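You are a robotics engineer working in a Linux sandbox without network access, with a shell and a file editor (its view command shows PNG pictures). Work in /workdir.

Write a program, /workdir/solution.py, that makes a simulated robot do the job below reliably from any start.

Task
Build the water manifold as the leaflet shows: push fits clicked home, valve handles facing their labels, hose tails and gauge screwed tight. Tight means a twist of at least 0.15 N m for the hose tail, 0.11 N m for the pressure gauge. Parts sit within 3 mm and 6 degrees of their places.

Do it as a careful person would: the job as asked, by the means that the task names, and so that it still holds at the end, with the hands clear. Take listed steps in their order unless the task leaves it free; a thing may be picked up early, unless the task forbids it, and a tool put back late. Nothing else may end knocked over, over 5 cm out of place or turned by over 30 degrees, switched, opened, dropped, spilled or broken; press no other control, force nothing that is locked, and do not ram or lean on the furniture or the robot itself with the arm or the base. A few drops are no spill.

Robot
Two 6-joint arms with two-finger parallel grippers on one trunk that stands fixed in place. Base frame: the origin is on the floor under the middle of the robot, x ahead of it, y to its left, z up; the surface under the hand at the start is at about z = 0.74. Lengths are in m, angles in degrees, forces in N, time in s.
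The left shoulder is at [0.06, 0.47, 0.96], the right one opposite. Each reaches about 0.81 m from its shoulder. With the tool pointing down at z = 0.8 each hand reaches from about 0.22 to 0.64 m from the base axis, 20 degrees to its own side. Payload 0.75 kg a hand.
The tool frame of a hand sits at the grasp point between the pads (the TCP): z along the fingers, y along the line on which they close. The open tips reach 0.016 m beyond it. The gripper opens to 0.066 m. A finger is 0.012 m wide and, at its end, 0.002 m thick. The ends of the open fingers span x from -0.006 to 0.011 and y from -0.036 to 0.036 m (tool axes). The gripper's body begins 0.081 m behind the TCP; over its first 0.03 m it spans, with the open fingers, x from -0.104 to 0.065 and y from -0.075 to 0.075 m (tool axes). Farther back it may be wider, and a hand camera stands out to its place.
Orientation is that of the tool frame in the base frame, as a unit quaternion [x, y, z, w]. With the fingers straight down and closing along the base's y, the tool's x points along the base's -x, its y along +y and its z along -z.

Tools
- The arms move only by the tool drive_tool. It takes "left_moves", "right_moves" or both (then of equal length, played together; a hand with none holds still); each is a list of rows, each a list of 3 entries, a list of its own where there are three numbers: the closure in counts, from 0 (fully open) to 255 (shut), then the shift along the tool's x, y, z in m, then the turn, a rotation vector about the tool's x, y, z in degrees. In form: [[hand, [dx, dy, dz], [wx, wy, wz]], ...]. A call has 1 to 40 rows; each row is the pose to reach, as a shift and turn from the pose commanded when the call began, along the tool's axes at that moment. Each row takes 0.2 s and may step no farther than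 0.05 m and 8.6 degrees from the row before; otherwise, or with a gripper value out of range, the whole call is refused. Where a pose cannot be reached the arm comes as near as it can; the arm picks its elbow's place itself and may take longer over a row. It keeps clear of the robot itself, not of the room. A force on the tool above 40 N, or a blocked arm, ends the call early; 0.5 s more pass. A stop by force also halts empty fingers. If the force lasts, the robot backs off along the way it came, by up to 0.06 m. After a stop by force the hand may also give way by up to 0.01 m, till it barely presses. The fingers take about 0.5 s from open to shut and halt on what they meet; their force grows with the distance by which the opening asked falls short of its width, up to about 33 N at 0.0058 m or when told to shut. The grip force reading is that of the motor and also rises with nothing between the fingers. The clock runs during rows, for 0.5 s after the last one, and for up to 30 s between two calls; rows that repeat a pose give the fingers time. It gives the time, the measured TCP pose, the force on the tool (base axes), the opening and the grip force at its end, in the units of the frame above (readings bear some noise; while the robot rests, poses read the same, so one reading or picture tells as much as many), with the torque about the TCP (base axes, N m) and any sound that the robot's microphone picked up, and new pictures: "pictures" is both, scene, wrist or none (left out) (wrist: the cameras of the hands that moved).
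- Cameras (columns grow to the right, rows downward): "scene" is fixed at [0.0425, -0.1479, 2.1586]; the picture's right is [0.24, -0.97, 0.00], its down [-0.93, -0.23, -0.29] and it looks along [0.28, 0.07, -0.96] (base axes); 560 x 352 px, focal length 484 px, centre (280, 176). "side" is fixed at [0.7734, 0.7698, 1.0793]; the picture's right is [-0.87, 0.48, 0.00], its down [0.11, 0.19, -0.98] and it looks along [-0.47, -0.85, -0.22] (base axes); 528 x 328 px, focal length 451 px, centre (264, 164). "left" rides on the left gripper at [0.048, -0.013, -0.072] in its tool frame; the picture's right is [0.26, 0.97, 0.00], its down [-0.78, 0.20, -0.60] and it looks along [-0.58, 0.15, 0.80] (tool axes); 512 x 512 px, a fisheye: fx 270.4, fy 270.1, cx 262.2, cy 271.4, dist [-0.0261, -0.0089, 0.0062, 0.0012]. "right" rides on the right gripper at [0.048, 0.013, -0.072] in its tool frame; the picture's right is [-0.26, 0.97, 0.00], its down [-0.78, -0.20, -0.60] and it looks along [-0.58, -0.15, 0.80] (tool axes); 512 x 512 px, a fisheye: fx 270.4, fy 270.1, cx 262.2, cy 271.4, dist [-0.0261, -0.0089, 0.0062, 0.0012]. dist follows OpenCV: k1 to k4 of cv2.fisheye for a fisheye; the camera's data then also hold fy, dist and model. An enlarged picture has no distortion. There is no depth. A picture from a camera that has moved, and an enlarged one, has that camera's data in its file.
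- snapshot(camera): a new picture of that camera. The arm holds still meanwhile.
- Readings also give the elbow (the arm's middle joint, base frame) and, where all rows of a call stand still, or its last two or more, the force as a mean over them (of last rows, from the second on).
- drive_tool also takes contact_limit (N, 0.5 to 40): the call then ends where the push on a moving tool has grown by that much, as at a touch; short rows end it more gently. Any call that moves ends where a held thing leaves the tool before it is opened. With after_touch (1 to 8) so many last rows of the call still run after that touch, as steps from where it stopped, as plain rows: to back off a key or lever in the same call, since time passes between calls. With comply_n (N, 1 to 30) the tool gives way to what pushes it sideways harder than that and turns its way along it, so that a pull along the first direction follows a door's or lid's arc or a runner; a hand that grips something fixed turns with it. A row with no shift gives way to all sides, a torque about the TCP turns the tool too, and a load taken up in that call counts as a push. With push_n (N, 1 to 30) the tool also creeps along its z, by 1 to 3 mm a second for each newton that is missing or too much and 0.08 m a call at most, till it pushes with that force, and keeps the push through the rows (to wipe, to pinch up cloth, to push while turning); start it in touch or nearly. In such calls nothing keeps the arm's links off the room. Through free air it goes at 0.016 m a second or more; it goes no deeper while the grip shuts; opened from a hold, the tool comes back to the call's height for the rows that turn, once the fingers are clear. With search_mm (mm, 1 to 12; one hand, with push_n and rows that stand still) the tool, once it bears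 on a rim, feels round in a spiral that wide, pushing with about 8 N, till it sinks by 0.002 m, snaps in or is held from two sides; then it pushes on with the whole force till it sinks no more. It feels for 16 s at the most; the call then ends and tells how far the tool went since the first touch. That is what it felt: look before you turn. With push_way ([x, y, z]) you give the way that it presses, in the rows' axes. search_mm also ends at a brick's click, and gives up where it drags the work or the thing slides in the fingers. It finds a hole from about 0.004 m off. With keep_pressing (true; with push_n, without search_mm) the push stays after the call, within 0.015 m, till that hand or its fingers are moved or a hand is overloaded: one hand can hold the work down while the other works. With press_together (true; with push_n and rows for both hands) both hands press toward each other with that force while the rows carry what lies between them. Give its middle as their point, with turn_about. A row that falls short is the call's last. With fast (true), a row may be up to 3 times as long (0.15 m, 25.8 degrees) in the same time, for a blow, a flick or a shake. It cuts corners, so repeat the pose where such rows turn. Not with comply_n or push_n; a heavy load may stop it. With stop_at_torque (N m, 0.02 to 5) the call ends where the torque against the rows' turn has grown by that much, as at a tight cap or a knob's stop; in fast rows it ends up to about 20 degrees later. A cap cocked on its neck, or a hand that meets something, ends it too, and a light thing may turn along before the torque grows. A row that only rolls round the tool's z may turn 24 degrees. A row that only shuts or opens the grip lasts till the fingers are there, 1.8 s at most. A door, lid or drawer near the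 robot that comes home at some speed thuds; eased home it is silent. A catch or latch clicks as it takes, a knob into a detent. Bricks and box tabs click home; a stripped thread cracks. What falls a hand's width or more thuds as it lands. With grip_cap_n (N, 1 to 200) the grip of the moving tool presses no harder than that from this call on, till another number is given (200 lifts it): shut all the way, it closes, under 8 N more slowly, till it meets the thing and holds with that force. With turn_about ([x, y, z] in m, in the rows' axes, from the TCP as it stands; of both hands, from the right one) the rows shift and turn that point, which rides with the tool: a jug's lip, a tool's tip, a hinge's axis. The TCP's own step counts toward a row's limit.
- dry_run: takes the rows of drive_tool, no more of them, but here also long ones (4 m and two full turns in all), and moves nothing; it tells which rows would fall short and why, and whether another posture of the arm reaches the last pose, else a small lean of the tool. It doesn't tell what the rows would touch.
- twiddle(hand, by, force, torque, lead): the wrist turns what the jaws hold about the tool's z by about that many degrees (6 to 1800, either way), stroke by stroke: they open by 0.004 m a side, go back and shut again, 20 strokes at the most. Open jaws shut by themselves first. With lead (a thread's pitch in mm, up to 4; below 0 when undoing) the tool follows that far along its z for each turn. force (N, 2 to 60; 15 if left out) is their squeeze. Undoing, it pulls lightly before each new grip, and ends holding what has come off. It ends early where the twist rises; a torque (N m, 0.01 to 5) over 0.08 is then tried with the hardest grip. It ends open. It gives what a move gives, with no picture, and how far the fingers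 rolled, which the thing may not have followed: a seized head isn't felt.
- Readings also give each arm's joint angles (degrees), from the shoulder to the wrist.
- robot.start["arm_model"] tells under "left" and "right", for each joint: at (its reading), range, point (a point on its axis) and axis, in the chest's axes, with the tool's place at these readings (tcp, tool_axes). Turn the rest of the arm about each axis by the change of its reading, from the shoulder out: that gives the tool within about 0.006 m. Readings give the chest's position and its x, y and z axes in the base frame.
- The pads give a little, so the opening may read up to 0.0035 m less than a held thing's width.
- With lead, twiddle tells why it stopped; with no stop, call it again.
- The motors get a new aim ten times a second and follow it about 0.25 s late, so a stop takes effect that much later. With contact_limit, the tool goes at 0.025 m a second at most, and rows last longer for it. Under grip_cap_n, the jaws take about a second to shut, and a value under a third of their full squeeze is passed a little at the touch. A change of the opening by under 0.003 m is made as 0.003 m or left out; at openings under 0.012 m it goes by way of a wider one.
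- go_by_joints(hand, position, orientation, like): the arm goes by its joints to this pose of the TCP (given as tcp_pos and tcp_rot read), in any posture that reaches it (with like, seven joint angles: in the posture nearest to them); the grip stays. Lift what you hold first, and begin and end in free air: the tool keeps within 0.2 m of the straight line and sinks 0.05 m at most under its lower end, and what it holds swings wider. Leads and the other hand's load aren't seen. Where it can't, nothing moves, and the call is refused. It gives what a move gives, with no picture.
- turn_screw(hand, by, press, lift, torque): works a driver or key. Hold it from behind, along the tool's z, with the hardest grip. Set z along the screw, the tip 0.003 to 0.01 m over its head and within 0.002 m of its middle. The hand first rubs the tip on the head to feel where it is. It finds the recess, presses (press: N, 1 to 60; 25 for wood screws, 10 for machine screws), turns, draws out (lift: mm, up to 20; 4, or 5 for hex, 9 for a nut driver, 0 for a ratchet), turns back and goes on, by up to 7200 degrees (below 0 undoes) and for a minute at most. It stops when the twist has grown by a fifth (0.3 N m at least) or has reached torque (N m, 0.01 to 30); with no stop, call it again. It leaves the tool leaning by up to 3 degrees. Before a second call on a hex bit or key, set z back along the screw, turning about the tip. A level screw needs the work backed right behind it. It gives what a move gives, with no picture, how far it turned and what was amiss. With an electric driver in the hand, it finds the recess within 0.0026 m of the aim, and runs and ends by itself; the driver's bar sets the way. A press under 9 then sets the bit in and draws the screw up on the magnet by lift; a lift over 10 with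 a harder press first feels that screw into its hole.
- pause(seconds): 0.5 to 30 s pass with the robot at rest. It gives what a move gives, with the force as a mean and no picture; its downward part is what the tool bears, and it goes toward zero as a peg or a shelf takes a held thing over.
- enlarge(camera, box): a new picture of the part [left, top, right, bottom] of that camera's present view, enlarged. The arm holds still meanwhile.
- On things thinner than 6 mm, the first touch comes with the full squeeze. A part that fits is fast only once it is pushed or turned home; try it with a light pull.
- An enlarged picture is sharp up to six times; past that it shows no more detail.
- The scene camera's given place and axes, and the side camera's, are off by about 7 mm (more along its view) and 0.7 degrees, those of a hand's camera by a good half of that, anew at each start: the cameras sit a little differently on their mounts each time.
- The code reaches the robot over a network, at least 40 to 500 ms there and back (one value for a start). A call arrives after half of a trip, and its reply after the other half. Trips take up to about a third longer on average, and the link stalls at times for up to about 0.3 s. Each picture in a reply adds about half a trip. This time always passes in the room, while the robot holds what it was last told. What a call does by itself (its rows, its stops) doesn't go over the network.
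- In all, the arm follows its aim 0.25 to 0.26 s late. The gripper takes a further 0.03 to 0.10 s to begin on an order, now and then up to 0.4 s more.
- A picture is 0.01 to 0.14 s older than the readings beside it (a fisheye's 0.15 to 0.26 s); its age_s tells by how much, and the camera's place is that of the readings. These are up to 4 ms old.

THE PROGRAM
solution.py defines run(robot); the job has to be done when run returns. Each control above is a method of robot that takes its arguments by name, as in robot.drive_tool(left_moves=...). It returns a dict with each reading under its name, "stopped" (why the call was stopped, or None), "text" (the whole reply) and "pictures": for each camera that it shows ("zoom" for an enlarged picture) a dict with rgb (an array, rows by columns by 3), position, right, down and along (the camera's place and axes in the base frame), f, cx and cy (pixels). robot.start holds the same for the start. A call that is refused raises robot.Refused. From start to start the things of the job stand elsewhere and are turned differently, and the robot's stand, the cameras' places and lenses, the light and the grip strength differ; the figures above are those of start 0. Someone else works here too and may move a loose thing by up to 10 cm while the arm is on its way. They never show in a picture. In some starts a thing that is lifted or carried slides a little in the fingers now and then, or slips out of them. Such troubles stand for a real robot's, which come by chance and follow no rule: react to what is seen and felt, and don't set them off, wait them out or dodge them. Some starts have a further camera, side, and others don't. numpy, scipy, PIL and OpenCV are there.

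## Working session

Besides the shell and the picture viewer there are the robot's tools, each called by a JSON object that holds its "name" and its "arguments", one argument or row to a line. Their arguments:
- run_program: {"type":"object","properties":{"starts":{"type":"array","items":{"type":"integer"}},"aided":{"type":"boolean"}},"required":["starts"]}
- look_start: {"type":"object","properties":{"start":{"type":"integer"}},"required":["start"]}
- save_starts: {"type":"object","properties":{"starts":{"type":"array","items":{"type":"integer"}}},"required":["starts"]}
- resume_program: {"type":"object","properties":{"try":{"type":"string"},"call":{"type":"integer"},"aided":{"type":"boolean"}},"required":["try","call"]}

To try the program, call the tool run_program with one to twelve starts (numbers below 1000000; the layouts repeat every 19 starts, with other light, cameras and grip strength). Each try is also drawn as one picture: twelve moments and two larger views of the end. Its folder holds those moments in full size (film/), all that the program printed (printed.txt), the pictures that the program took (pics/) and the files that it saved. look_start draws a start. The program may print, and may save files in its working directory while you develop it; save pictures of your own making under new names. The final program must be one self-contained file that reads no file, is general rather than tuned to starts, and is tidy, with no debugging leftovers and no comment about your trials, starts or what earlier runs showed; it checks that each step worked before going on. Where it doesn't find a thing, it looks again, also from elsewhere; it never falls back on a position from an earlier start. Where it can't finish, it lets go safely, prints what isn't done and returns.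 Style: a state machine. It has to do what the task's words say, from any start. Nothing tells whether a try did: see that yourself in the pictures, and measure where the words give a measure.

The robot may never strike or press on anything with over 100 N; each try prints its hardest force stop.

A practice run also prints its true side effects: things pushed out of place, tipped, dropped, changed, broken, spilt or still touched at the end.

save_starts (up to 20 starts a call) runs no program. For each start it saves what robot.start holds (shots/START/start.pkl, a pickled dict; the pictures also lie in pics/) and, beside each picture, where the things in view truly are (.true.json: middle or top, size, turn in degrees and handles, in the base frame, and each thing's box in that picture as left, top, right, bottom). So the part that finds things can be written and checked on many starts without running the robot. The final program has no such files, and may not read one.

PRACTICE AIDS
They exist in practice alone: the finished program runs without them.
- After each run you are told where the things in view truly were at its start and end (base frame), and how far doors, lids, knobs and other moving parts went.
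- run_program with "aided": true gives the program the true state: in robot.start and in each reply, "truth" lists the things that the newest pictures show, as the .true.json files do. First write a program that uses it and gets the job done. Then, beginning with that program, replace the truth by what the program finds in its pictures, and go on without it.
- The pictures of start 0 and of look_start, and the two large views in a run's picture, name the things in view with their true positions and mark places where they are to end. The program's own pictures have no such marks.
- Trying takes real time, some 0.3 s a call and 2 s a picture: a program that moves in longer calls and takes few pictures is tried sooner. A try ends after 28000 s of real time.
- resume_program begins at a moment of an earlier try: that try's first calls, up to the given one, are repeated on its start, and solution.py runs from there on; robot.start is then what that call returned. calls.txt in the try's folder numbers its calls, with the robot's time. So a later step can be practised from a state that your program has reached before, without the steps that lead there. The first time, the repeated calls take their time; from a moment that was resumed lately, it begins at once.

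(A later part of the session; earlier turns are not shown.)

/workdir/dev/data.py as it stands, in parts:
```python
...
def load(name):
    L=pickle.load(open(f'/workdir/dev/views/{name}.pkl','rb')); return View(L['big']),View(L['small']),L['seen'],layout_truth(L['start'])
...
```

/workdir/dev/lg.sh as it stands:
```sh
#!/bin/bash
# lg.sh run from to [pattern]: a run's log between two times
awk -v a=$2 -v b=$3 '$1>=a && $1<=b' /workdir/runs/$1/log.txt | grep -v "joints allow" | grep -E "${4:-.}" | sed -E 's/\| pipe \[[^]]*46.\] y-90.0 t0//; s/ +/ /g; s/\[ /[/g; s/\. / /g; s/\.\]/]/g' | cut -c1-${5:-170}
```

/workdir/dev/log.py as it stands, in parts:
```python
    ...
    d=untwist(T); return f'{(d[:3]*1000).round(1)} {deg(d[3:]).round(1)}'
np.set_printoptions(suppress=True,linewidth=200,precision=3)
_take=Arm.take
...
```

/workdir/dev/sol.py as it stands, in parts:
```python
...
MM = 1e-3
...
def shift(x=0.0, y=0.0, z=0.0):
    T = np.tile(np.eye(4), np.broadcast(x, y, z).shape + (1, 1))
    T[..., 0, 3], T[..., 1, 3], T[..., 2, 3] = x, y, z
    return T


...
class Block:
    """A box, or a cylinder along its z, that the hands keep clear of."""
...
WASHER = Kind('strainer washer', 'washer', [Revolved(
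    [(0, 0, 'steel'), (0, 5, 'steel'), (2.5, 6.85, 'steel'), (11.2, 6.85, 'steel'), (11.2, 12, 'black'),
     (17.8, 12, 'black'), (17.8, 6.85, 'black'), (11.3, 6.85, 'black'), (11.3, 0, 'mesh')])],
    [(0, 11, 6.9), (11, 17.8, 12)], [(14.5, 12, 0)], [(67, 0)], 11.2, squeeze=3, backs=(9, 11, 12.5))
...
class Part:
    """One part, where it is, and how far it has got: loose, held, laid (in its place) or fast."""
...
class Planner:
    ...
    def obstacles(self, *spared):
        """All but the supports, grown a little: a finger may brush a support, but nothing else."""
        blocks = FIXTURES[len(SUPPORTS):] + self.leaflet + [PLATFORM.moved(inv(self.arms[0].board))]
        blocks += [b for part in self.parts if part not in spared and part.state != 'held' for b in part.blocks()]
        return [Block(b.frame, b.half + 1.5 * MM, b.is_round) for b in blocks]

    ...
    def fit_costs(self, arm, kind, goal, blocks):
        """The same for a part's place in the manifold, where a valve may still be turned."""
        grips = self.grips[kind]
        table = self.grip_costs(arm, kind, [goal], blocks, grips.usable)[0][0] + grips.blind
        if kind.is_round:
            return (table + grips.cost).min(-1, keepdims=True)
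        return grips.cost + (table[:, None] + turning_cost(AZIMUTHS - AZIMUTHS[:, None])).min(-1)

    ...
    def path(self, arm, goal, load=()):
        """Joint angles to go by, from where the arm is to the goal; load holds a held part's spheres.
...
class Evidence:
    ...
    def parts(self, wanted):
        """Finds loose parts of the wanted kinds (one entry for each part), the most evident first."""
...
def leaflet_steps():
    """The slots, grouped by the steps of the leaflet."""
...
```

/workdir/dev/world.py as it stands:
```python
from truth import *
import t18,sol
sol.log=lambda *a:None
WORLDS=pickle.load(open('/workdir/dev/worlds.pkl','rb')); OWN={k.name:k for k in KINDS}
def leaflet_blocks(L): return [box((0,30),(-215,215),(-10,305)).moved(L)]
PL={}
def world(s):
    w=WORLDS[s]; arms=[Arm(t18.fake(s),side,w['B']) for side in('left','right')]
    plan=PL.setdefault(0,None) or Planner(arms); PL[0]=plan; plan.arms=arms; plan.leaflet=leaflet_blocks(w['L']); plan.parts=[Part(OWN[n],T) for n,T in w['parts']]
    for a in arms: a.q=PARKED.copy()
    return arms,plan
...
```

```bash
cd /workdir; cat >> dev/world.py <<'E'
def dumped(path):
    d=pickle.load(open(path if path.startswith('/') else '/workdir/runs/'+path,'rb')); arms,plan=world(0)
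    for a,(side,q,board,offsets,opening,mount) in zip(arms,d['arms']): a.q,a.board,a.offsets,a.opening,a.mount=q,board,offsets,opening,mount
    plan.leaflet=[Block(f,h) for f,h in d['leaflet']]; plan.parts=[]
    for n,T,st in d['parts']: p=Part(OWN[n],T); p.state=st; plan.parts.append(p)
    return arms,plan,d
SLOTS=[x for st in leaflet_steps() for x in st]
E
cat > dev/t37.py <<'E'
from world import *
for s in (2,3,7,9,11):
    f=sorted(glob.glob(f'/workdir/runs/023_start{s}/trouble*.pkl'),key=lambda f:int(f.split('trouble')[1][:-4]))[-1]
    arms,plan,d=dumped(f); p=[p for p in plan.parts if p.kind is WASHER]
    print(s,[(x.state,(x.middle*1000).round()) for x in p])
    for slot in SLOTS[7:10]:
        print('  ',slot.name,[[round(float(plan.fit_costs(a,WASHER,shift(z=h*MM)@slot.goal,plan.obstacles(*p)).min()),1) for h in (0,4.5,6,7.5,9)] for a in arms])
E
cd dev; OMP_NUM_THREADS=1 timeout 500 python t37.py
```

```text
2 [('laid', array([ 12., 128., 160.])), ('laid', array([ 12., -42., 195.]))]
   strainer washer on the red valve [[20.2, 3.5, 2.6, 2.2, 1.7], [inf, 15.2, 3.5, 2.5, 2.0]]
   strainer washer on the blue valve [[inf, 4.2, 2.9, 2.2, 1.7], [inf, 4.2, 2.9, 2.2, 1.7]]
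   strainer washer on the yellow valve [[inf, 15.4, 3.8, 2.6, 2.0], [20.2, 3.5, 2.6, 2.2, 1.7]]
3 [('laid', array([ 12.,  42., 177.])), ('laid', array([ 12., 128., 160.]))]
   strainer washer on the red valve [[20.2, 2.6, 2.2, 2.0, 1.7], [inf, inf, inf, inf, inf]]
   strainer washer on the blue valve [[20.2, 3.5, 2.6, 2.2, 1.7], [inf, inf, 15.1, 4.8, 4.4]]
   strainer washer on the yellow valve [[inf, 4.2, 2.9, 2.2, 1.7], [inf, 17.8, 3.8, 2.7, 2.0]]
7 [('loose', array([-139., -306.,   21.])), ('laid', array([ 12., 128., 160.]))]
   strainer washer on the red valve [[20.2, 3.5, 2.6, 2.2, 1.7], [inf, 19.8, 4.4, 3.1, 2.7]]
   strainer washer on the blue valve [[inf, 4.2, 2.9, 2.2, 1.7], [inf, 15.4, 3.8, 2.6, 2.0]]
   strainer washer on the yellow valve [[inf, 15.2, 3.5, 2.6, 2.0], [inf, 4.2, 2.9, 2.2, 1.8]]
9 [('laid', array([ 12.,  42., 177.])), ('laid', array([ 12., 128., 160.]))]
   strainer washer on the red valve [[20.2, 2.6, 2.2, 2.0, 1.7], [inf, inf, inf, 20.5, 16.8]]
   strainer washer on the blue valve [[20.2, 3.5, 2.6, 2.2, 1.7], [inf, 17.8, 3.8, 2.6, 2.0]]
   strainer washer on the yellow valve [[inf, 4.2, 2.9, 2.2, 1.7], [inf, 4.3, 2.9, 2.2, 1.8]]
11 [('laid', array([ 12., 128., 160.])), ('laid', array([ 12., -42., 195.]))]
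   strainer washer on the red valve [[20.2, 3.5, 2.6, 2.2, 1.7], [inf, 15.1, 3.5, 2.5, 2.0]]
   strainer washer on the blue valve [[inf, 4.2, 2.9, 2.2, 1.7], [inf, 4.2, 2.9, 2.2, 1.7]]
   strainer washer on the yellow valve [[inf, 15.4, 3.8, 2.6, 2.0], [20.2, 3.5, 2.6, 2.2, 1.7]]
```

```bash
cd /workdir; sed -i 's/^np.set_printoptions(suppress=True,linewidth=200,precision=3)/np.set_printoptions(suppress=True,linewidth=200,precision=3,legacy="1.25")/' dev/log.py; sed -i 's/| sed -E '"'"'s/| sed -E '"'"'s\/np.float64\\(([^)]*)\\)\/\\1\/g; s/' dev/lg.sh; cat dev/lg.sh | tail -1; bash dev/lg.sh 023_start9 50 540 '==|locate|again|TROUBLE|held|standing|truth|heard|turned|carrier|STOP|REFUSED' 150 | head -130
```

```text
awk -v a=$2 -v b=$3 '$1>=a && $1<=b' /workdir/runs/$1/log.txt | grep -v "joints allow" | grep -E "${4:-.}" | sed -E 's/np.float64\(([^)]*)\)/\1/g; s/\| pipe \[[^]]*46.\] y-90.0 t0//; s/ +/ /g; s/\[ /[/g; s/\. / /g; s/\.\]/]/g' | cut -c1-${5:-170}
 50.5 locate red riser [(1.56, 0.92), (1.53, 0.91), (1.51, 0.92), (1.23, 0.58)] 0.66 [-0.4 0.8 0.5] [3.4 -4.4 178.9]
 50.5 truth | pipe [141 81 24] y124 t91 mine [141 82 25]
 50.5 TROUBLE no grip on the red riser
 55.2 == leg red riser 9.4 left False [141 82 25] [-157 0 24]
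 69.5 locate red riser [(1.3, 0.64), (1.22, 0.62)] 0.66 [0.2 0.1 0.8] [-0.2 -0.1 -0.3]
 69.5 truth | pipe [141 81 24] y124 t91 mine [141 82 26]
 75.1 held red riser 0.74 384 [0.4 0.1 0.4] [-0 0.2 0.1]
 82.5 held red riser 0.54 373 [-1 0 1.2] [0.2 -2.4 0.6]
 82.5 held red riser 0.55 373 [-1.1 0 1.2] [0.2 -2.4 0.6]
 89.5 locate red riser [(1.19, 0.68), (1.0, 0.56)] 0.51 [-3.1 -1.8 1.2] [-0 0.3 0.3]
 89.5 truth | pipe [-133 -1 25] y180 t90 mine [-133 -2 26]
 89.5 == leg red riser 2.6 left True [-133 -2 26] [12 128 62]
 93.3 locate red riser [(1.46, 0.74), (1.23, 0.59)] 0.72 [0.5 0.4 -0.3] [0 -0.3 0 ]
 93.3 truth | pipe [-133 -1 25] y180 t90 mine [-133 -1 25]
 99.0 held red riser 0.78 238 [-0.3 0.1 1 ] [-0.1 0.2 0.2]
 108.2 held red riser 0.83 149 [0.2 0 0.9] [0 -1 -0.3]
 115.6 TEXT heard: snap
 119.3 standing red riser 0.82 -0.15 [-0 0.1 -0 ] [0.5 0.5 -104.4] 4.94
 119.3 truth | pipe [11 127 89] y150 t0 mine [12 128 90]
 119.3 == leg blue riser 4.0 left True [174 473 13] [12 42 62]
 124.3 locate blue riser [(1.55, 0.87), (1.13, 0.59)] 0.68 [-1.3 0.1 0.3] [-0.2 -0.3 0 ]
 124.3 truth | pipe [173 473 13] y-29 t90 mine [173 473 13]
 129.8 held blue riser 0.86 113 [0.1 0.2 -0.2] [-0.1 -0.1 -0.1]
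 139.7 held blue riser 0.86 66 [0 0.1 -0.1] [-0.1 0.1 -0 ]
 146.3 TEXT heard: snap
 150.1 standing blue riser 0.91 -0.17 [0.4 0.3 -0 ] [-0.1 0.8 30.9] 4.85
 150.1 truth | pipe [12 42 98] y-21 t0 mine [12 42 98]
 150.1 == leg yellow riser 2.8 left True [-115 254 25] [12 -42 62]
 156.0 locate yellow riser [(1.5, 0.79), (1.0, 0.57)] 0.71 [-0.1 0.1 0.8] [-0.1 0.1 -0.9]
 156.0 truth | pipe [-115 253 25] y248 t90 mine [-115 254 25]
 162.4 held yellow riser 0.71 191 [0.1 0 -0.7] [-0.1 -0.5 0.2]
 171.9 held yellow riser 0.77 140 [-0 0.2 0.3] [-0 0.2 -0.2]
 178.8 TEXT heard: snap
 182.5 standing yellow riser 0.95 -0.16 [-0 0.1 0.1] [0 0.3 0.1] 5.0
 182.5 truth | pipe [12 -43 107] y-63 t0 mine [12 -42 107]
 182.5 == leg gauge adaptor 3.7 right True [-91 -428 17] [12 -128 62]
 189.8 locate gauge adaptor [(1.68, 0.9)] 0.78 [-0.4 0.6 -0.1] [-0 -0.4 0.4]
 189.8 truth | adaptor [-91 -428 17] y0 t90 mine [-91 -428 17]
 195.3 held gauge adaptor 0.75 313 [0 -0 -0.5] [0 -0.1 0 ]
 206.2 held gauge adaptor 0.93 169 [0 -0.1 0.1] [0.1 0.4 -0 ]
 213.7 TEXT heard: snap
 217.4 standing gauge adaptor 0.85 -0.55 [0 -0.2 0 ] [-0.4 -0.6 -40.2] 5.0
 217.4 truth | adaptor [12 -128 84] y-69 t1 mine [12 -128 84]
 217.4 == leg red valve 7.0 left True [-1 345 31] [12 128 99]
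 235.9 locate red valve [(1.48, 0.82), (1.04, 0.71)] 0.66 [-0.2 0.7 0.3] [0.1 0.4 -0.2]
 235.9 truth | valve [-8 341 28] y-59 t90 mine [-2 346 32]
 242.3 held red valve 0.83 416 [-0 0.2 -0.5] [-0.4 -0.2 0.1]
 254.1 held red valve 0.89 169 [-1.3 0 3.5] [0.8 -2.6 0 ]
 254.1 carrier 0.73 [-0.1 -0 ]
 262.9 TEXT heard: snap
 266.4 standing red valve 0.87 -0.13 [0 0.2 -0.1] [0.2 -0.4 101.5] 0.32
 266.4 truth | pipe [12 127 89] y150 t0 | valve [13 119 130] y102 t0 mine [12 128 130]
 280.5 turned -98.4 of -99.0 F2 False tz 0.02 0.12 Fz 1 -1 [-0.2 0.2 -0.2] [-0.2 0.2 -0 ] 0.0379
 285.2 standing red valve 0.77 0.37 [-0 -0.1 -0 ] [-0.2 0.2 3.4] 0.17
 285.2 truth | pipe [12 127 89] y150 t0 | valve [3 127 130] y4 t0 mine [12 128 130]
 285.2 == leg blue valve 8.5 left True [-164 169 31] [12 42 116]
 297.4 locate blue valve [(1.18, 0.68)] 0.5 [-0.4 -0.5 0.2] [-0.8 -1.8 0.2]
 297.4 truth | valve [-157 169 28] y93 t90 mine [-164 168 32]
 305.9 held blue valve 0.89 154 [2 0.5 0.4] [-0.3 0.3 -1.1]
 314.5 held blue valve 0.89 105 [0 0.1 0.4] [-0.1 0.2 -0.4]
 314.5 carrier 0.66 [-0.1 -0.1]
 324.6 TEXT heard: snap
 328.4 standing blue valve 0.9 -0.16 [0.1 -0 0.2] [1.5 -0.8 -87.9] 0.51
 328.4 truth | pipe [12 42 98] y-21 t0 | valve [11 51 147] y-87 t1 mine [12 42 148]
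 342.2 turned 90.1 of 90.4 F2 False tz 0.05 -0.15 Fz 1 -0 [0.6 0.2 -0.4] [0.4 -0.3 -0 ] 0.0377
 347.0 standing blue valve 0.72 0.35 [0.1 0.5 0.8] [1.4 0 4.8] 0.14
 347.0 truth | pipe [12 42 98] y-21 t0 | valve [3 41 148] y3 t2 mine [12 42 148]
 356.8 turned -2.0 of -2.3 F2 False tz -0.15 0.24 Fz 2 0 [0.5 -0.3 0.8] [-0.3 -0.2 -0 ] 0.0367
 361.6 standing blue valve 0.72 -0.03 [0.3 0.3 0.4] [1.3 -0.3 0.8] 0.15
 361.6 truth | pipe [12 42 98] y-22 t0 | valve [4 41 148] y2 t1 mine [12 42 148]
 361.6 == leg yellow valve 8.1 right True [-152 89 31] [12 -42 134]
 381.4 locate yellow valve [(1.35, 0.73)] 0.62 [0.6 0.1 -0 ] [1.2 0.5 -0.1]
 381.4 truth | valve [-154 97 28] y198 t90 mine [-151 89 31]
 387.6 held yellow valve 0.63 464 [0.6 0.1 -0.5] [0.6 0.2 -0.1]
 387.6 held yellow valve 0.62 464 [0.6 0.1 -0.5] [0.6 0.2 -0.1]
 399.3 held yellow valve 0.75 276 [0 -0 -0.1] [-0.1 0 0.1]
 399.3 carrier 0.87 [-0 -0]
 408.9 TEXT heard: snap
 413.2 standing yellow valve 0.82 -0.22 [-0.1 0 -0.1] [-0.4 -0.1 -96.8] 0.3
 413.2 truth | pipe [12 -43 107] y-63 t0 | valve [14 -34 165] y263 t0 mine [12 -42 166]
 431.3 turned 98.7 of 99.3 F2 False tz -0.01 -0.17 Fz 2 -0 [0.5 0.9 -0.9] [0.5 -0.2 -0 ] 0.0377
 436.0 standing yellow valve 0.68 0.43 [-0 0.1 -0.1] [0.1 0.3 2.8] 0.16
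 436.0 truth | pipe [12 -42 107] y-63 t0 | valve [4 -43 165] y2 t0 mine [12 -42 166]
 436.0 == leg strainer washer 22.7 left True [-180 -182 21] [12 128 151]
 443.4 locate strainer washer [(1.37, 0.85), (0.75, 0.32)] 0.52 [0.2 -0.1 -0.2] [-0.3 -0.5 0 ]
 443.4 truth | washer [-180 -182 21] y221 t0 mine [-180 -182 21]
 451.3 held strainer washer 0.61 311 [1.4 -0 2.6] [-0.7 0.1 0.4]
 451.3 held strainer washer 0.61 311 [1.4 -0 2.6] [-0.7 0 0.4]
 457.6 held strainer washer 0.58 317 [0.1 -0.1 -0 ] [-0.1 0 0.2]
 457.6 held strainer washer 0.59 316 [0.1 -0.1 -0 ] [-0.1 0 0.2]
 457.6 carrier 0.76 [0 0.1]
 463.6 standing strainer washer 0.79 0.52 [0.4 0.1 0.7] [0 0.4 0.1] 4.99
 463.6 truth | washer [12 128 161] y229 t0 | valve [4 127 130] y4 t0 mine [12 128 160]
 463.6 == leg strainer washer 27.1 right False [-127 -318 21] [-140 10 12]
 470.7 locate strainer washer [(1.38, 0.76)] 0.63 [0.2 0.9 -0 ] [-0.2 -0.3 -0 ]
 470.7 truth | washer [-127 -318 21] y-14 t0 mine [-127 -317 21]
 477.4 held strainer washer 0.64 315 [0.6 0.5 -2.3] [1.3 0.8 -0.3]
 477.4 held strainer washer 0.65 315 [0.6 0.5 -2.4] [1.4 1 -0.3]
 485.6 held strainer washer 0.58 304 [-0.1 -0.1 0.5] [-0 -1 -0.1]
 485.6 held strainer washer 0.58 304 [-0.2 -0.1 0.6] [-0.1 -1.1 -0.1]
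 491.9 locate strainer washer [(1.62, 0.89)] 0.73 [0.3 0.6 -0.5] [-0.1 -0.1 -50 ]
 491.9 truth | washer [-140 11 21] y27 t0 mine [-140 11 20]
 491.9 == leg strainer washer 21.6 left True [-140 11 20] [12 42 168]
 501.0 locate strainer washer [(1.55, 0.84)] 0.71 [-0.6 -0.7 0.2] [-0 0.2 -0 ]
 501.0 truth | washer [-140 11 21] y27 t0 mine [-140 10 21]
 507.6 held strainer washer 0.49 327 [3 -0.1 -1.4] [0.4 1 -0.3]
 507.6 held strainer washer 0.48 328 [3 -0.1 -1.4] [0.3 1.1 -0.3]
 514.1 held strainer washer 0.48 318 [0.2 -0.2 -0.4] [-0.8 0.2 0.1]
 514.1 held strainer washer 0.47 318 [0.2 -0.2 -0.4] [-0.9 0.3 0.2]
 514.1 carrier 0.73 [0 -0.8]
 522.9 standing strainer washer 0.85 0.38 [0 0.2 1.2] [1.4 0.3 -0.1] 5.0
 522.9 truth | washer [12 42 178] y36 t1 | valve [4 42 148] y2 t1 mine [12 42 177]
 522.9 TROUBLE there is no way to take it
 531.3 TROUBLE there is no way to take it
 531.3 TROUBLE there is no way to take it
 531.3 TROUBLE there is no way to take it
 531.3 TROUBLE there is no way to take it
 531.3 TROUBLE there is no way to take it
 531.3 TROUBLE there is no way to take it
 531.3 TROUBLE there is no way to take it
 531.3 TROUBLE there is no way to take it
 531.3 TROUBLE there is no way to take it
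 531.3 TROUBLE there is no way to take it
 531.3 TROUBLE there is no way to take it
```

```bash
cd /workdir; grep -n TROUBLE runs/023_start11/log.txt | head -2; t=$(grep TROUBLE runs/023_start11/log.txt | head -1 | awk '{print int($1)}'); bash dev/lg.sh 023_start11 $((t-22)) $((t+30)) '==|locate|again|TROUBLE|held|truth|STOP|found|survey|set down' 190; for s in 2 3 7 11; do echo $s; grep -E "REFUSED|STOP|thud|pop" runs/023_start$s/log.txt | cut -c1-150; grep -E "== leg" runs/023_start$s/log.txt | awk '{printf "%s %s:%s%s ", $4,$5,$6,($8=="True"?"":"*")}'; echo; done
```

```text
354: 595.3 TROUBLE the strainer washer is not where it was seen
407: 678.4 TROUBLE there is no way to take it
 576.4 held strainer washer 0.58 299 [0.1 0.1 -0.1] [0.2 0.1 0.1]
 576.4 held strainer washer 0.58 299 [0.1 0.1 -0.1] [0.2 0.1 0.1]
 580.8 set down [1.4 -0.3 -0.1] [3.9 4.6 -2.8]
 584.0 locate strainer washer [(1.38, 0.9)] 0.48 [-1.6 -0 -0.2] [-0.6 0.2 0.1]
 584.0 truth | washer [-122 -40 21] y72 t0 mine [-122 -40 21]
 584.0 == leg strainer washer 21.6 left True [-122 -40 21] [12 128 151]
 595.3 locate strainer washer [(-1.12, 0.03)] -1.15 [-3 -0.3 -0 ] [0 -0.2 0 ]
 595.3 again [(-1.12, 0.03)] -1.15 [-3 -0.3 -0 ] [0 -0.2 0 ]
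 595.3 TROUBLE the strainer washer is not where it was seen
 597.8 ## survey strainer washer on the red valve
 600.6 found strainer washer 286 0.98 0.62 [-131 -113 21]
 600.6 survey 14 missing []
 600.6 == leg strainer washer 29.9 right False [-113 -334 21] [-130 -30 12]
 615.6 locate strainer washer [(1.51, 0.91)] 0.6 [-0.1 0.3 -0.2] [-0.2 0.7 0 ]
 615.6 truth | washer [-113 -334 21] y0 t0 mine [-113 -334 21]
 624.7 held strainer washer 0.43 293 [-0.6 0.2 -2.9] [0.6 1.5 0.8]
 624.7 held strainer washer 0.5 293 [-0.7 0.3 -4.1] [0.5 6 1.7]
2
red riser:2.9 blue riser:1.2 yellow riser:2.7 gauge adaptor:2.4 red valve:6.7 blue valve:6.9 yellow valve:5.3 strainer washer:26.9* strainer washer:21.5 strainer washer:24.5 
3
red riser:5.9 blue riser:1.2 yellow riser:2.7 gauge adaptor:2.5 red valve:6.9 blue valve:7.3 yellow valve:8.5 strainer washer:21.5 strainer washer:26.9* strainer washer:21.5 
7
red riser:3.9 blue riser:3.8 yellow riser:2.7 gauge adaptor:2.6 red valve:8.5 blue valve:8.5 yellow valve:14.0* yellow valve:6.4 strainer washer:26.9* strainer washer:21.5 
11
yellow valve:9.6* red riser:5.5 blue riser:2.9 yellow riser:2.8 gauge adaptor:3.3 red valve:8.3 blue valve:9.5 yellow valve:1.2 strainer washer:26.9* strainer washer:21.6 strainer washer:29.9* strainer washer:24.5 strainer washer:27.5 
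```

View /workdir/runs/023_start11/fits.png

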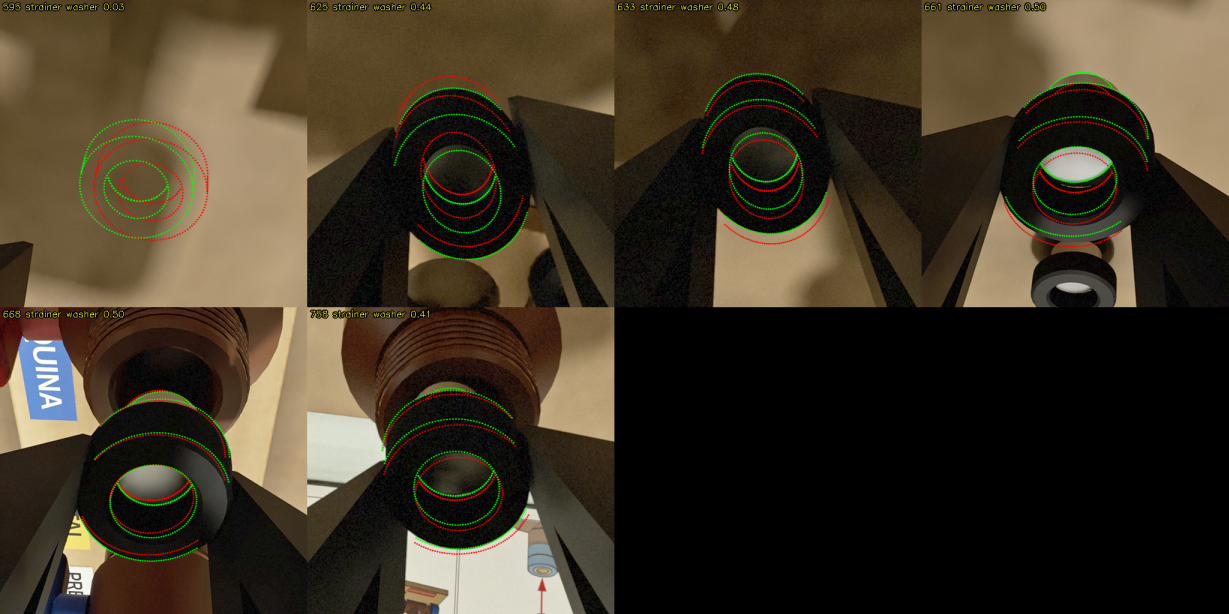

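```bash
cd /workdir && ls && wc -l src/* dev/log.py && cat build.py
```

```text
build.py
dev
pics
runs
shots
solution.py
src
start0
   113 src/00_geometry.py
   159 src/10_shapes.py
   202 src/20_fitting.py
   240 src/30_models.py
   248 src/40_arm.py
   399 src/50_planning.py
   261 src/60_survey.py
   363 src/70_hands.py
   379 src/80_builder.py
    56 dev/log.py
  2420 total
"""build.py [extra.py ...]: joins src/*.py into dev/sol.py; with extras (or 'final') also into solution.py. 'final' drops the lines marked #dev"""
import glob,sys
s='\n\n\n'.join(open(f).read().strip('\n') for f in sorted(glob.glob('/workdir/src/[0-9]*.py')))+'\n'
open('/workdir/dev/sol.py','w').write(s+'\ndef log(*a): pass\n')
if sys.argv[1:]==['final']:
    open('/workdir/solution.py','w').write(''.join(l for l in s.splitlines(True) if not l.rstrip().endswith('#dev')))
elif sys.argv[1:]:
    open('/workdir/solution.py','w').write(s+''.join('\n\n'+open(f).read() for f in sys.argv[1:]))
```

```bash
cd /workdir && cat src/80_builder.py
```

```text
# -------------------------------------------------------------------------- the state machine
Thread = collections.namedtuple('Thread', 'pitch turn force torque')
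THREADS = {TAIL: Thread(1.9 * MM, 1140, 28, 0.21),      # its turn till tight, the push and the twist to tighten with
           GAUGE: Thread(1.34 * MM, 1080, 14, 0.16)}
PUSHES = (6, 12, 18, 24, 28, 32, 35, 38)
HANDLE_LEAD = 2.5       # a valve is set this far ahead, since tightening its hose tail drags it back
MOST_TROUBLES, MOST_PICKS = 12, 16      # for one place in the manifold


class Slot:
    """A place in the manifold, and the part that has got there."""

    def __init__(self, kind, below=None, socket=0):
        self.kind, self.below = kind, below
        top = below.goal @ shift(z=below.kind.length) if below else shift(*np.array([SOCKET_X, socket, SOCKET_TOP]) * MM)
        self.goal = top @ shift(z=-kind.seat)
        self.part, self.done = None, False
        self.turned = self.troubles = self.picks = 0

    @property
    def name(self):
        return self.kind.name + (f' on the {self.valve.kind.name}' if self.valve and self.valve is not self else '')

    @property
    def valve(self):
        return self if self.kind in VALVES else self.below and self.below.valve


def leaflet_steps():
    """The slots, grouped by the steps of the leaflet."""
    risers = [Slot(kind, socket=y) for kind, y in zip(RISERS + [ADAPTOR], SOCKET_Y)]
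    valves = [Slot(kind, riser) for kind, riser in zip(VALVES, risers)]
    washers = [Slot(WASHER, valve) for valve in valves]
    tails = [Slot(TAIL, washer) for washer in reversed(washers)]
    return [risers, valves, washers, tails, [Slot(GAUGE, risers[-1])]]


class Builder:
    """Each state is a method that does one thing, checks it and gives the next state.

    A state that goes wrong raises Trouble, which leads to the state recover."""

    def __init__(self, robot):
        self.robot = robot
        self.arms = [Arm(robot, side, shift(0.5, 0, TABLE_HEIGHT)) for side in SHOULDER]
        self.plan = Planner(self.arms)
        self.hands = Hands(robot, self.plan)
        self.steps = leaflet_steps()
        self.slots = [slot for step in self.steps for slot in step]
        self.slot, self.leg = self.slots[0], None
        self.sightings = {}         # the board's pose in the frame of each fixed camera
        self.vetted = set()         # loose parts that can still be taken when their turn comes

    def run(self):
        state = self.start
        while state:
            log('##', state.__name__, self.slot.name)  #dev
            try:
                state = state()
            except Trouble as trouble:
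                print(f'{self.slot.name}: {trouble}')
                log('TROUBLE', trouble)  #dev
                self.slot.troubles += 1
                state = self.recover if self.slot.troubles < MOST_TROUBLES + 3 else None
        undone = [slot.name for slot in self.slots if not slot.done]
        print('Not done: ' + ', '.join(undone) if undone else 'The manifold is built.')

    def loose(self):
        return [part for part in self.plan.parts if part.state == 'loose']

    def missing(self):
        """The kinds of the parts whose whereabouts are not known, one entry for each."""
        counts = collections.Counter(slot.kind for slot in self.slots)
        return list((counts - collections.Counter(part.kind for part in self.plan.parts)).elements())

    # ------------------------------------------------------------------------ finding things
    def start(self):
        for arm in self.arms:
            arm.go(PARKED)
        return self.survey

    def survey(self):
        """Finds the board, the leaflet and the loose parts with a fixed camera."""
        self.hands.park(*self.arms)
        for camera in (name for name in ('scene', 'side') if name in self.robot.start['pictures']):
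            view = View(self.robot.snapshot(camera=camera)['pictures'][camera])
            seen = find_board(view)
            if seen is not None:
                break
        else:
            raise Trouble('the board is not seen')
        sharp = stitched_view(self.robot, camera, view, seen)
        seen = refine([sharp], BOARD, seen, spread(2, 0.2), [(TABLE, seen)], pitch=6).T
        self.follow_board(camera, level_board(view, seen))
        evidence = Evidence(sharp, seen, [(self.hands.fixed() + TRIM, seen)] + self.hands.scenery(seen, *self.loose()))
        leaflet = evidence.leaflet()
        self.plan.leaflet = [box((0, 30), (-215, 215), (-10, 305)).moved(leaflet)]
        evidence.explain([cuboid(*LEAFLET, 'paper')], leaflet)
        for part in self.loose():
            if evidence.hides(part.kind, part.T) > 0.35 or evidence.cover(part.kind, part.T) > 0.4:
                evidence.explain(part.solids, part.T)
            else:
                self.plan.parts.remove(part)
        self.plan.parts += evidence.parts(self.missing())
        log('survey', len(self.plan.parts), 'missing', [kind.name for kind in self.missing()])  #dev
        return self.calibrate if any(arm.mount is None for arm in self.arms) else self.choose

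    def follow_board(self, camera, board):
        """Lets the arms know where the board is, or how it has slid since this camera last saw it."""
        slide = inv(self.sightings.get(camera, board)) @ board
        log('board', board[:2, 3].round(3), show(slide))  #dev
        for arm in self.arms:
            arm.board = arm.board @ slide if self.sightings else board
            arm.cov[6:, 6:] += np.diag(untwist(slide) ** 2)
        self.sightings[camera] = board

    def calibrate(self):
        """Each arm looks at the board from three sides."""
        for arm, side in zip(self.arms, (1, -1)):
            for target, azimuth, lean in (((-0.07, 0.18, 0.02), -20, 15), ((0.01, 0.08, 0.06), -10, 45),
                                          ((-0.03, 0.15, 0.02), -70, 30)):
                self.hands.go_and_look([arm], np.multiply(target, (1, side, 1)), azimuth * side, lean, 0.16)
            log('calibrated', arm.side, arm.offsets.round(2))  #dev
            if arm.mount is None:
                raise Trouble(f'the {arm.side} hand cannot look at the board')
        return self.choose

    def search(self):
        """Looks over the board through the hands' cameras for a part that the fixed camera does not show."""
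        spots = list(itertools.product((0.11, -0.13), (0.12, -0.12, 0.35, -0.35)))
        for x, y in spots[::-1 if self.slot.troubles % 2 else 1]:
            arm, view = self.hands.go_and_look(self.arms, (x, y, 0.02), 0, 10, 0.2)
            if arm:
                self.plan.parts += self.hands.evidence(arm, view).parts(self.missing())
                if any(part.kind is self.slot.kind for part in self.loose()):
                    return self.choose
        self.slot.troubles += 3
        raise Trouble('it is nowhere to be seen')

    # ------------------------------------------------------------------------------ deciding
    def choose(self):
        """Picks the next place in the leaflet's order, and the next leg of a part's way to it."""
        step = next((step for step in self.steps if not all(slot.done for slot in step)), [])
        slots = [slot for slot in step if not slot.done and slot.troubles < MOST_TROUBLES and slot.picks < MOST_PICKS]
        if not slots:
            return self.finish
        self.slot = slot = min(slots, key=lambda slot: slot.troubles // 3)
        if slot.part:
            return self.secure
        parts = sorted((p for p in self.loose() if p.kind is slot.kind), key=lambda p: norm(p.middle - slot.goal[:3, 3]))
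        if not parts:
            return self.search
        self.leg = self.early_leg(step) or self.next_leg(parts) or self.clearing_leg(parts)
        if not self.leg:
            self.plan.parts.remove(parts[0])
            raise Trouble('there is no way to take it')
        log('== leg', self.leg.part.kind.name, round(self.leg.cost, 1), self.leg.arm.side, self.leg.place is slot.goal, (self.leg.part.middle * 1000).round(), (self.leg.place[:3, 3] * 1000).round())  #dev
        return self.pick

    def next_leg(self, parts):
        legs = []
        for part in parts:
            legs.append(self.plan.route(part, self.slot.goal))
            if legs[-1].cost < 5:
                break
        best = min(legs, key=lambda leg: leg.cost)
        return best if best.arm else None

    def last_slot(self, kind):
        return [slot for slot in self.slots if slot.kind is kind and not slot.part][-1]

    def early_leg(self, step):
        """Moves a part of a later step out from where the growing manifold would shut it in."""
        for part in self.loose():
            if part not in self.vetted and self.last_slot(part.kind) not in step:
                self.vetted.add(part)
                slot = self.last_slot(part.kind)
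                later = [b.moved(s.goal) for s in self.slots[:self.slots.index(slot)] if not s.part for b in s.kind.blocks]
                now = self.plan.obstacles(part)
                then = self.plan.least_pick_cost(part, now + later)
                if then > 8 and then > self.plan.least_pick_cost(part, now) + 3:
                    leg = self.plan.route(part, slot.goal, later=later)
                    if leg.arm:
                        self.vetted.remove(part)
                        return leg
        return None

    def clearing_leg(self, parts):
        """Moves another loose part out of the way of one that is wanted."""
        for part in parts:
            near = sorted((p for p in self.loose() if p is not part and norm(p.middle - part.middle) < 0.2),
                          key=lambda p: norm(p.middle - part.middle))
            zone = [drum(0, 25, 90).moved(shift(*part.middle[:2]))]
            for spared in [[p] for p in near] + [near] * (len(near) > 1):
                if self.plan.route(part, self.slot.goal, spared).arm:
                    for other in spared:
                        leg = self.plan.route(other, self.last_slot(other.kind).goal, later=zone)
                        if leg.arm:
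                            return leg
        return None

    # ------------------------------------------------------------------------- moving a part
    def pick(self):
        _, part, arm, place = self.leg
        self.slot.picks += 1
        self.hands.pick(arm, part, place, place is self.slot.goal)
        if place is not self.slot.goal:
            return self.set_down
        return self.drop_in if part.kind is WASHER else self.fit

    def set_down(self):
        self.hands.set_down(self.leg.arm, self.leg.place)
        return self.choose

    def fit(self):
        """Pushes the held part home till it snaps, or stands it on its thread."""
        hands, arm, slot, kind = self.hands, self.leg.arm, self.slot, self.slot.kind
        thread, carrier = THREADS.get(kind), (slot.valve if kind is TAIL else slot.below)
        goal = slot.goal @ rz(HANDLE_LEAD * (kind in VALVES))
        for nudge in (0, 1.5 * MM, -1.5 * MM):
            place, aside, opening = hands.offer(arm, goal, kind.seat, carrier and carrier.part)
            mouth = shift(*aside + nudge * unit(place[:2, 3] - arm.camera()[:2, 3])) @ place
            hands.enter(arm, mouth, kind.seat, 0.003 if kind is GAUGE else 0.007)
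            arm.heard = ''
            for force in PUSHES if thread is None else (2, 4, 6):
                inside = hands.height(arm, place) < kind.seat - 0.004
                if 'snap' in arm.heard or (force > 24 and not inside):
                    break
                hands.push(arm, place if inside else mouth, force)
            hands.ease(arm)
            state(arm, hands, place, 'eased')  #dev
            if 'snap' in arm.heard if thread is None else hands.height(arm, place) < kind.seat - 2.5 * MM:
                slot.part, slot.turned = hands.held, 0
                hands.let_go(arm, opening, 'laid' if thread else 'fast')
                slot.part.T = upright_to(slot.part.T, shift(z=thread.pitch * thread.turn / 360 if thread else 0) @ goal)
                return self.check_fit
            arm.line(lifted(place) @ inv(hands.in_hand), pace=0.004)
        raise Trouble('it does not go home')

    def drop_in(self):
        """Lets the held washer go in the valve's mouth, with the fingers just clear of the rim."""
        hands, arm, slot = self.hands, self.leg.arm, self.slot
        heights = [h for h in np.arange(4.5, 9.1, 1.5) * MM
                   if self.plan.placing(arm, hands.held, hands.in_hand, hands.width, shift(z=h) @ slot.goal, True)]
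        height = heights[0] if heights else 0.009
        place, aside, opening = hands.offer(arm, shift(z=height) @ slot.goal, WASHER.seat - height, slot.below.part)
        hands.enter(arm, shift(*aside) @ place, WASHER.seat - height, WASHER.seat - height)
        slot.part = hands.held
        hands.let_go(arm, opening, 'laid')
        slot.part.T = slot.goal
        return self.check_fit

    def check_fit(self):
        """Makes sure by a picture that the part stands where it was left."""
        slot, part = self.slot, self.slot.part
        T = self.inspect(self.leg.arm, slot)
        if T is None or norm(T[:3, 3] - part.T[:3, 3]) > 0.004 or angle_between(T[:3, 2], [0, 0, 1]) > 10:
            slot.part, part.state = None, 'loose'
            if T is None:
                self.plan.parts.remove(part)
            else:
                part.T = T
            raise Trouble('it does not sit in its place')
        part.T = upright_to(T, part.T)
        return self.secure

    def inspect(self, arm, slot):
        """Measures the part in a slot from where the arm is, or else from in front; gives its pose or None."""
        T, sure = self.hands.see_standing(arm, slot.part, slot.goal) if arm else (None, False)
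        facing = T is None or slot.kind.is_round or abs(heading(T[:3, 0])) < 20
        if T is None or (facing and not sure and not slot.kind.is_round):
            arm, _ = self.hands.go_and_look(self.arms, slot.part.middle, 0, 50, 0.08)
            T = self.hands.see_standing(arm, slot.part, slot.goal)[0] if arm else T
        return T

    # ---------------------------------------------------------------------------- turning it
    def secure(self):
        """Leads on to what a part still needs once it is in its place."""
        if self.slot.kind in VALVES:
            return self.face_label
        if self.slot.kind in THREADS:
            return self.screw if self.slot.part.state == 'laid' else self.check_tight
        self.slot.done = True
        return self.choose

    def turn_valve(self, slot, target, within):
        """Turns a valve on its riser till its handle is seen to point that way."""
        part = slot.part
        for _ in range(8):
            angle = wrap(target - heading(part.T[:3, 0]))
            if abs(angle) < within:
                return
            stroke = self.hands.take_standing(part, angle)
            part.T = part.T @ rz(self.hands.wrench_on(stroke, part.kind, stroke.angle, 2)[0])
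            self.hands.withdraw(stroke.arm, stroke.opening)
            self.see_valve(stroke.arm, slot)
        raise Trouble(f'the handle of the {part.kind.name} does not face its label')

    def see_valve(self, arm, slot):
        T = self.inspect(arm, slot)
        if T is None or abs(T[2, 3] - slot.goal[2, 3]) > 0.003:
            raise Trouble(f'the {slot.kind.name} is not seen in its place')
        slot.part.T = upright_to(T, slot.goal)

    def face_label(self):
        if self.slot.troubles:
            self.see_valve(None, self.slot)
        self.turn_valve(self.slot, HANDLE_LEAD, 2)
        self.slot.done = True
        return self.choose

    def screw(self):
        """Screws a part down stroke by stroke, the last of them slowly, till the twist stops two in a row.

        Bearing down on it keeps the push fit below from turning along."""
        slot, part, thread = self.slot, self.slot.part, THREADS[self.slot.kind]
        stroke, stops = self.hands.take_standing(part, -thread.turn), 0
        while stops < 2 or (stops < 4 and slot.turned < thread.turn - 10):
            free = thread.turn - 70 - slot.turned
            if free < -400:
                raise Trouble('its thread does not take')
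            if free > 10 and not stops:
                options = dict(angle=max(stroke.angle, -free), force=9, stop_at_torque=0.15)
            else:
                options = dict(angle=max(stroke.angle, -20 if stops else -58), force=thread.force,
                               stop_at_torque=thread.torque, pace=1.0 if stops else 1.5)
            turned, stopped = self.hands.wrench_on(stroke, part.kind, **options)
            stops = (stops if turned > -12 else 0) + 1 if stopped else 0
            slot.turned -= turned
            sunk = shift(z=max(turned / 360 * thread.pitch, slot.goal[2, 3] - part.T[2, 3]))
            part.T, stroke = sunk @ part.T, stroke._replace(axis=sunk @ stroke.axis, tool=sunk @ stroke.tool)
            self.hands.swing(stroke, turned, 0, pictures='wrist')  #dev
            tell(stroke.arm, part, f'total {slot.turned:.0f}')  #dev
            turned = 0  #dev
            self.hands.swing(stroke, turned, 0)
        self.hands.withdraw(stroke.arm, stroke.opening)
        T = self.inspect(stroke.arm, slot)
        if T is None or T[2, 3] - slot.goal[2, 3] > 2.5 * MM:
            raise Trouble('it jams before it is home')
        part.T, part.state = slot.goal, 'fast'
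        return self.check_tight

    def check_tight(self):
        """Turns the valve under a hose tail back to its label, should tightening have dragged it too far."""
        if self.slot.valve:
            self.see_valve(None, self.slot.valve)
            self.turn_valve(self.slot.valve, 0, 3.5)
        self.slot.done = True
        return self.choose

    # ------------------------------------------------------------------- trouble, and the end
    def recover(self):
        """Puts a held part back and frees the hand, so that everything can be looked at anew."""
        hands = self.hands
        self.plan.regret()
        for arm in (arm for arm in self.arms if np.abs(arm.q - PARKED).max() > 5):
            part = hands.held
            if part and arm.opening > hands.width / 2:
                try:
                    hands.put_back(arm)
                    continue
                except Trouble as trouble:
                    print(f'The {part.kind.name} could not be put back: {trouble}')
            if hands.held:
                hands.held = None
                self.plan.parts.remove(part)
            arm.grip(min(arm.opening + 0.008, WIDEST), 200, hold=1)
            if clearance(arm.tool()[None], arm.opening, SUPPORTS + self.plan.obstacles())[0] < 0.015:
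                away = backed_off(arm.tool())
                if np.isfinite(joint_cost(arm.joints(away))):
                    arm.line(away, pace=0.014)
        return self.survey if self.slot.troubles <= MOST_TROUBLES else self.choose

    def finish(self):
        self.hands.park(*self.arms)


def run(robot):
    Builder(robot).run()
```

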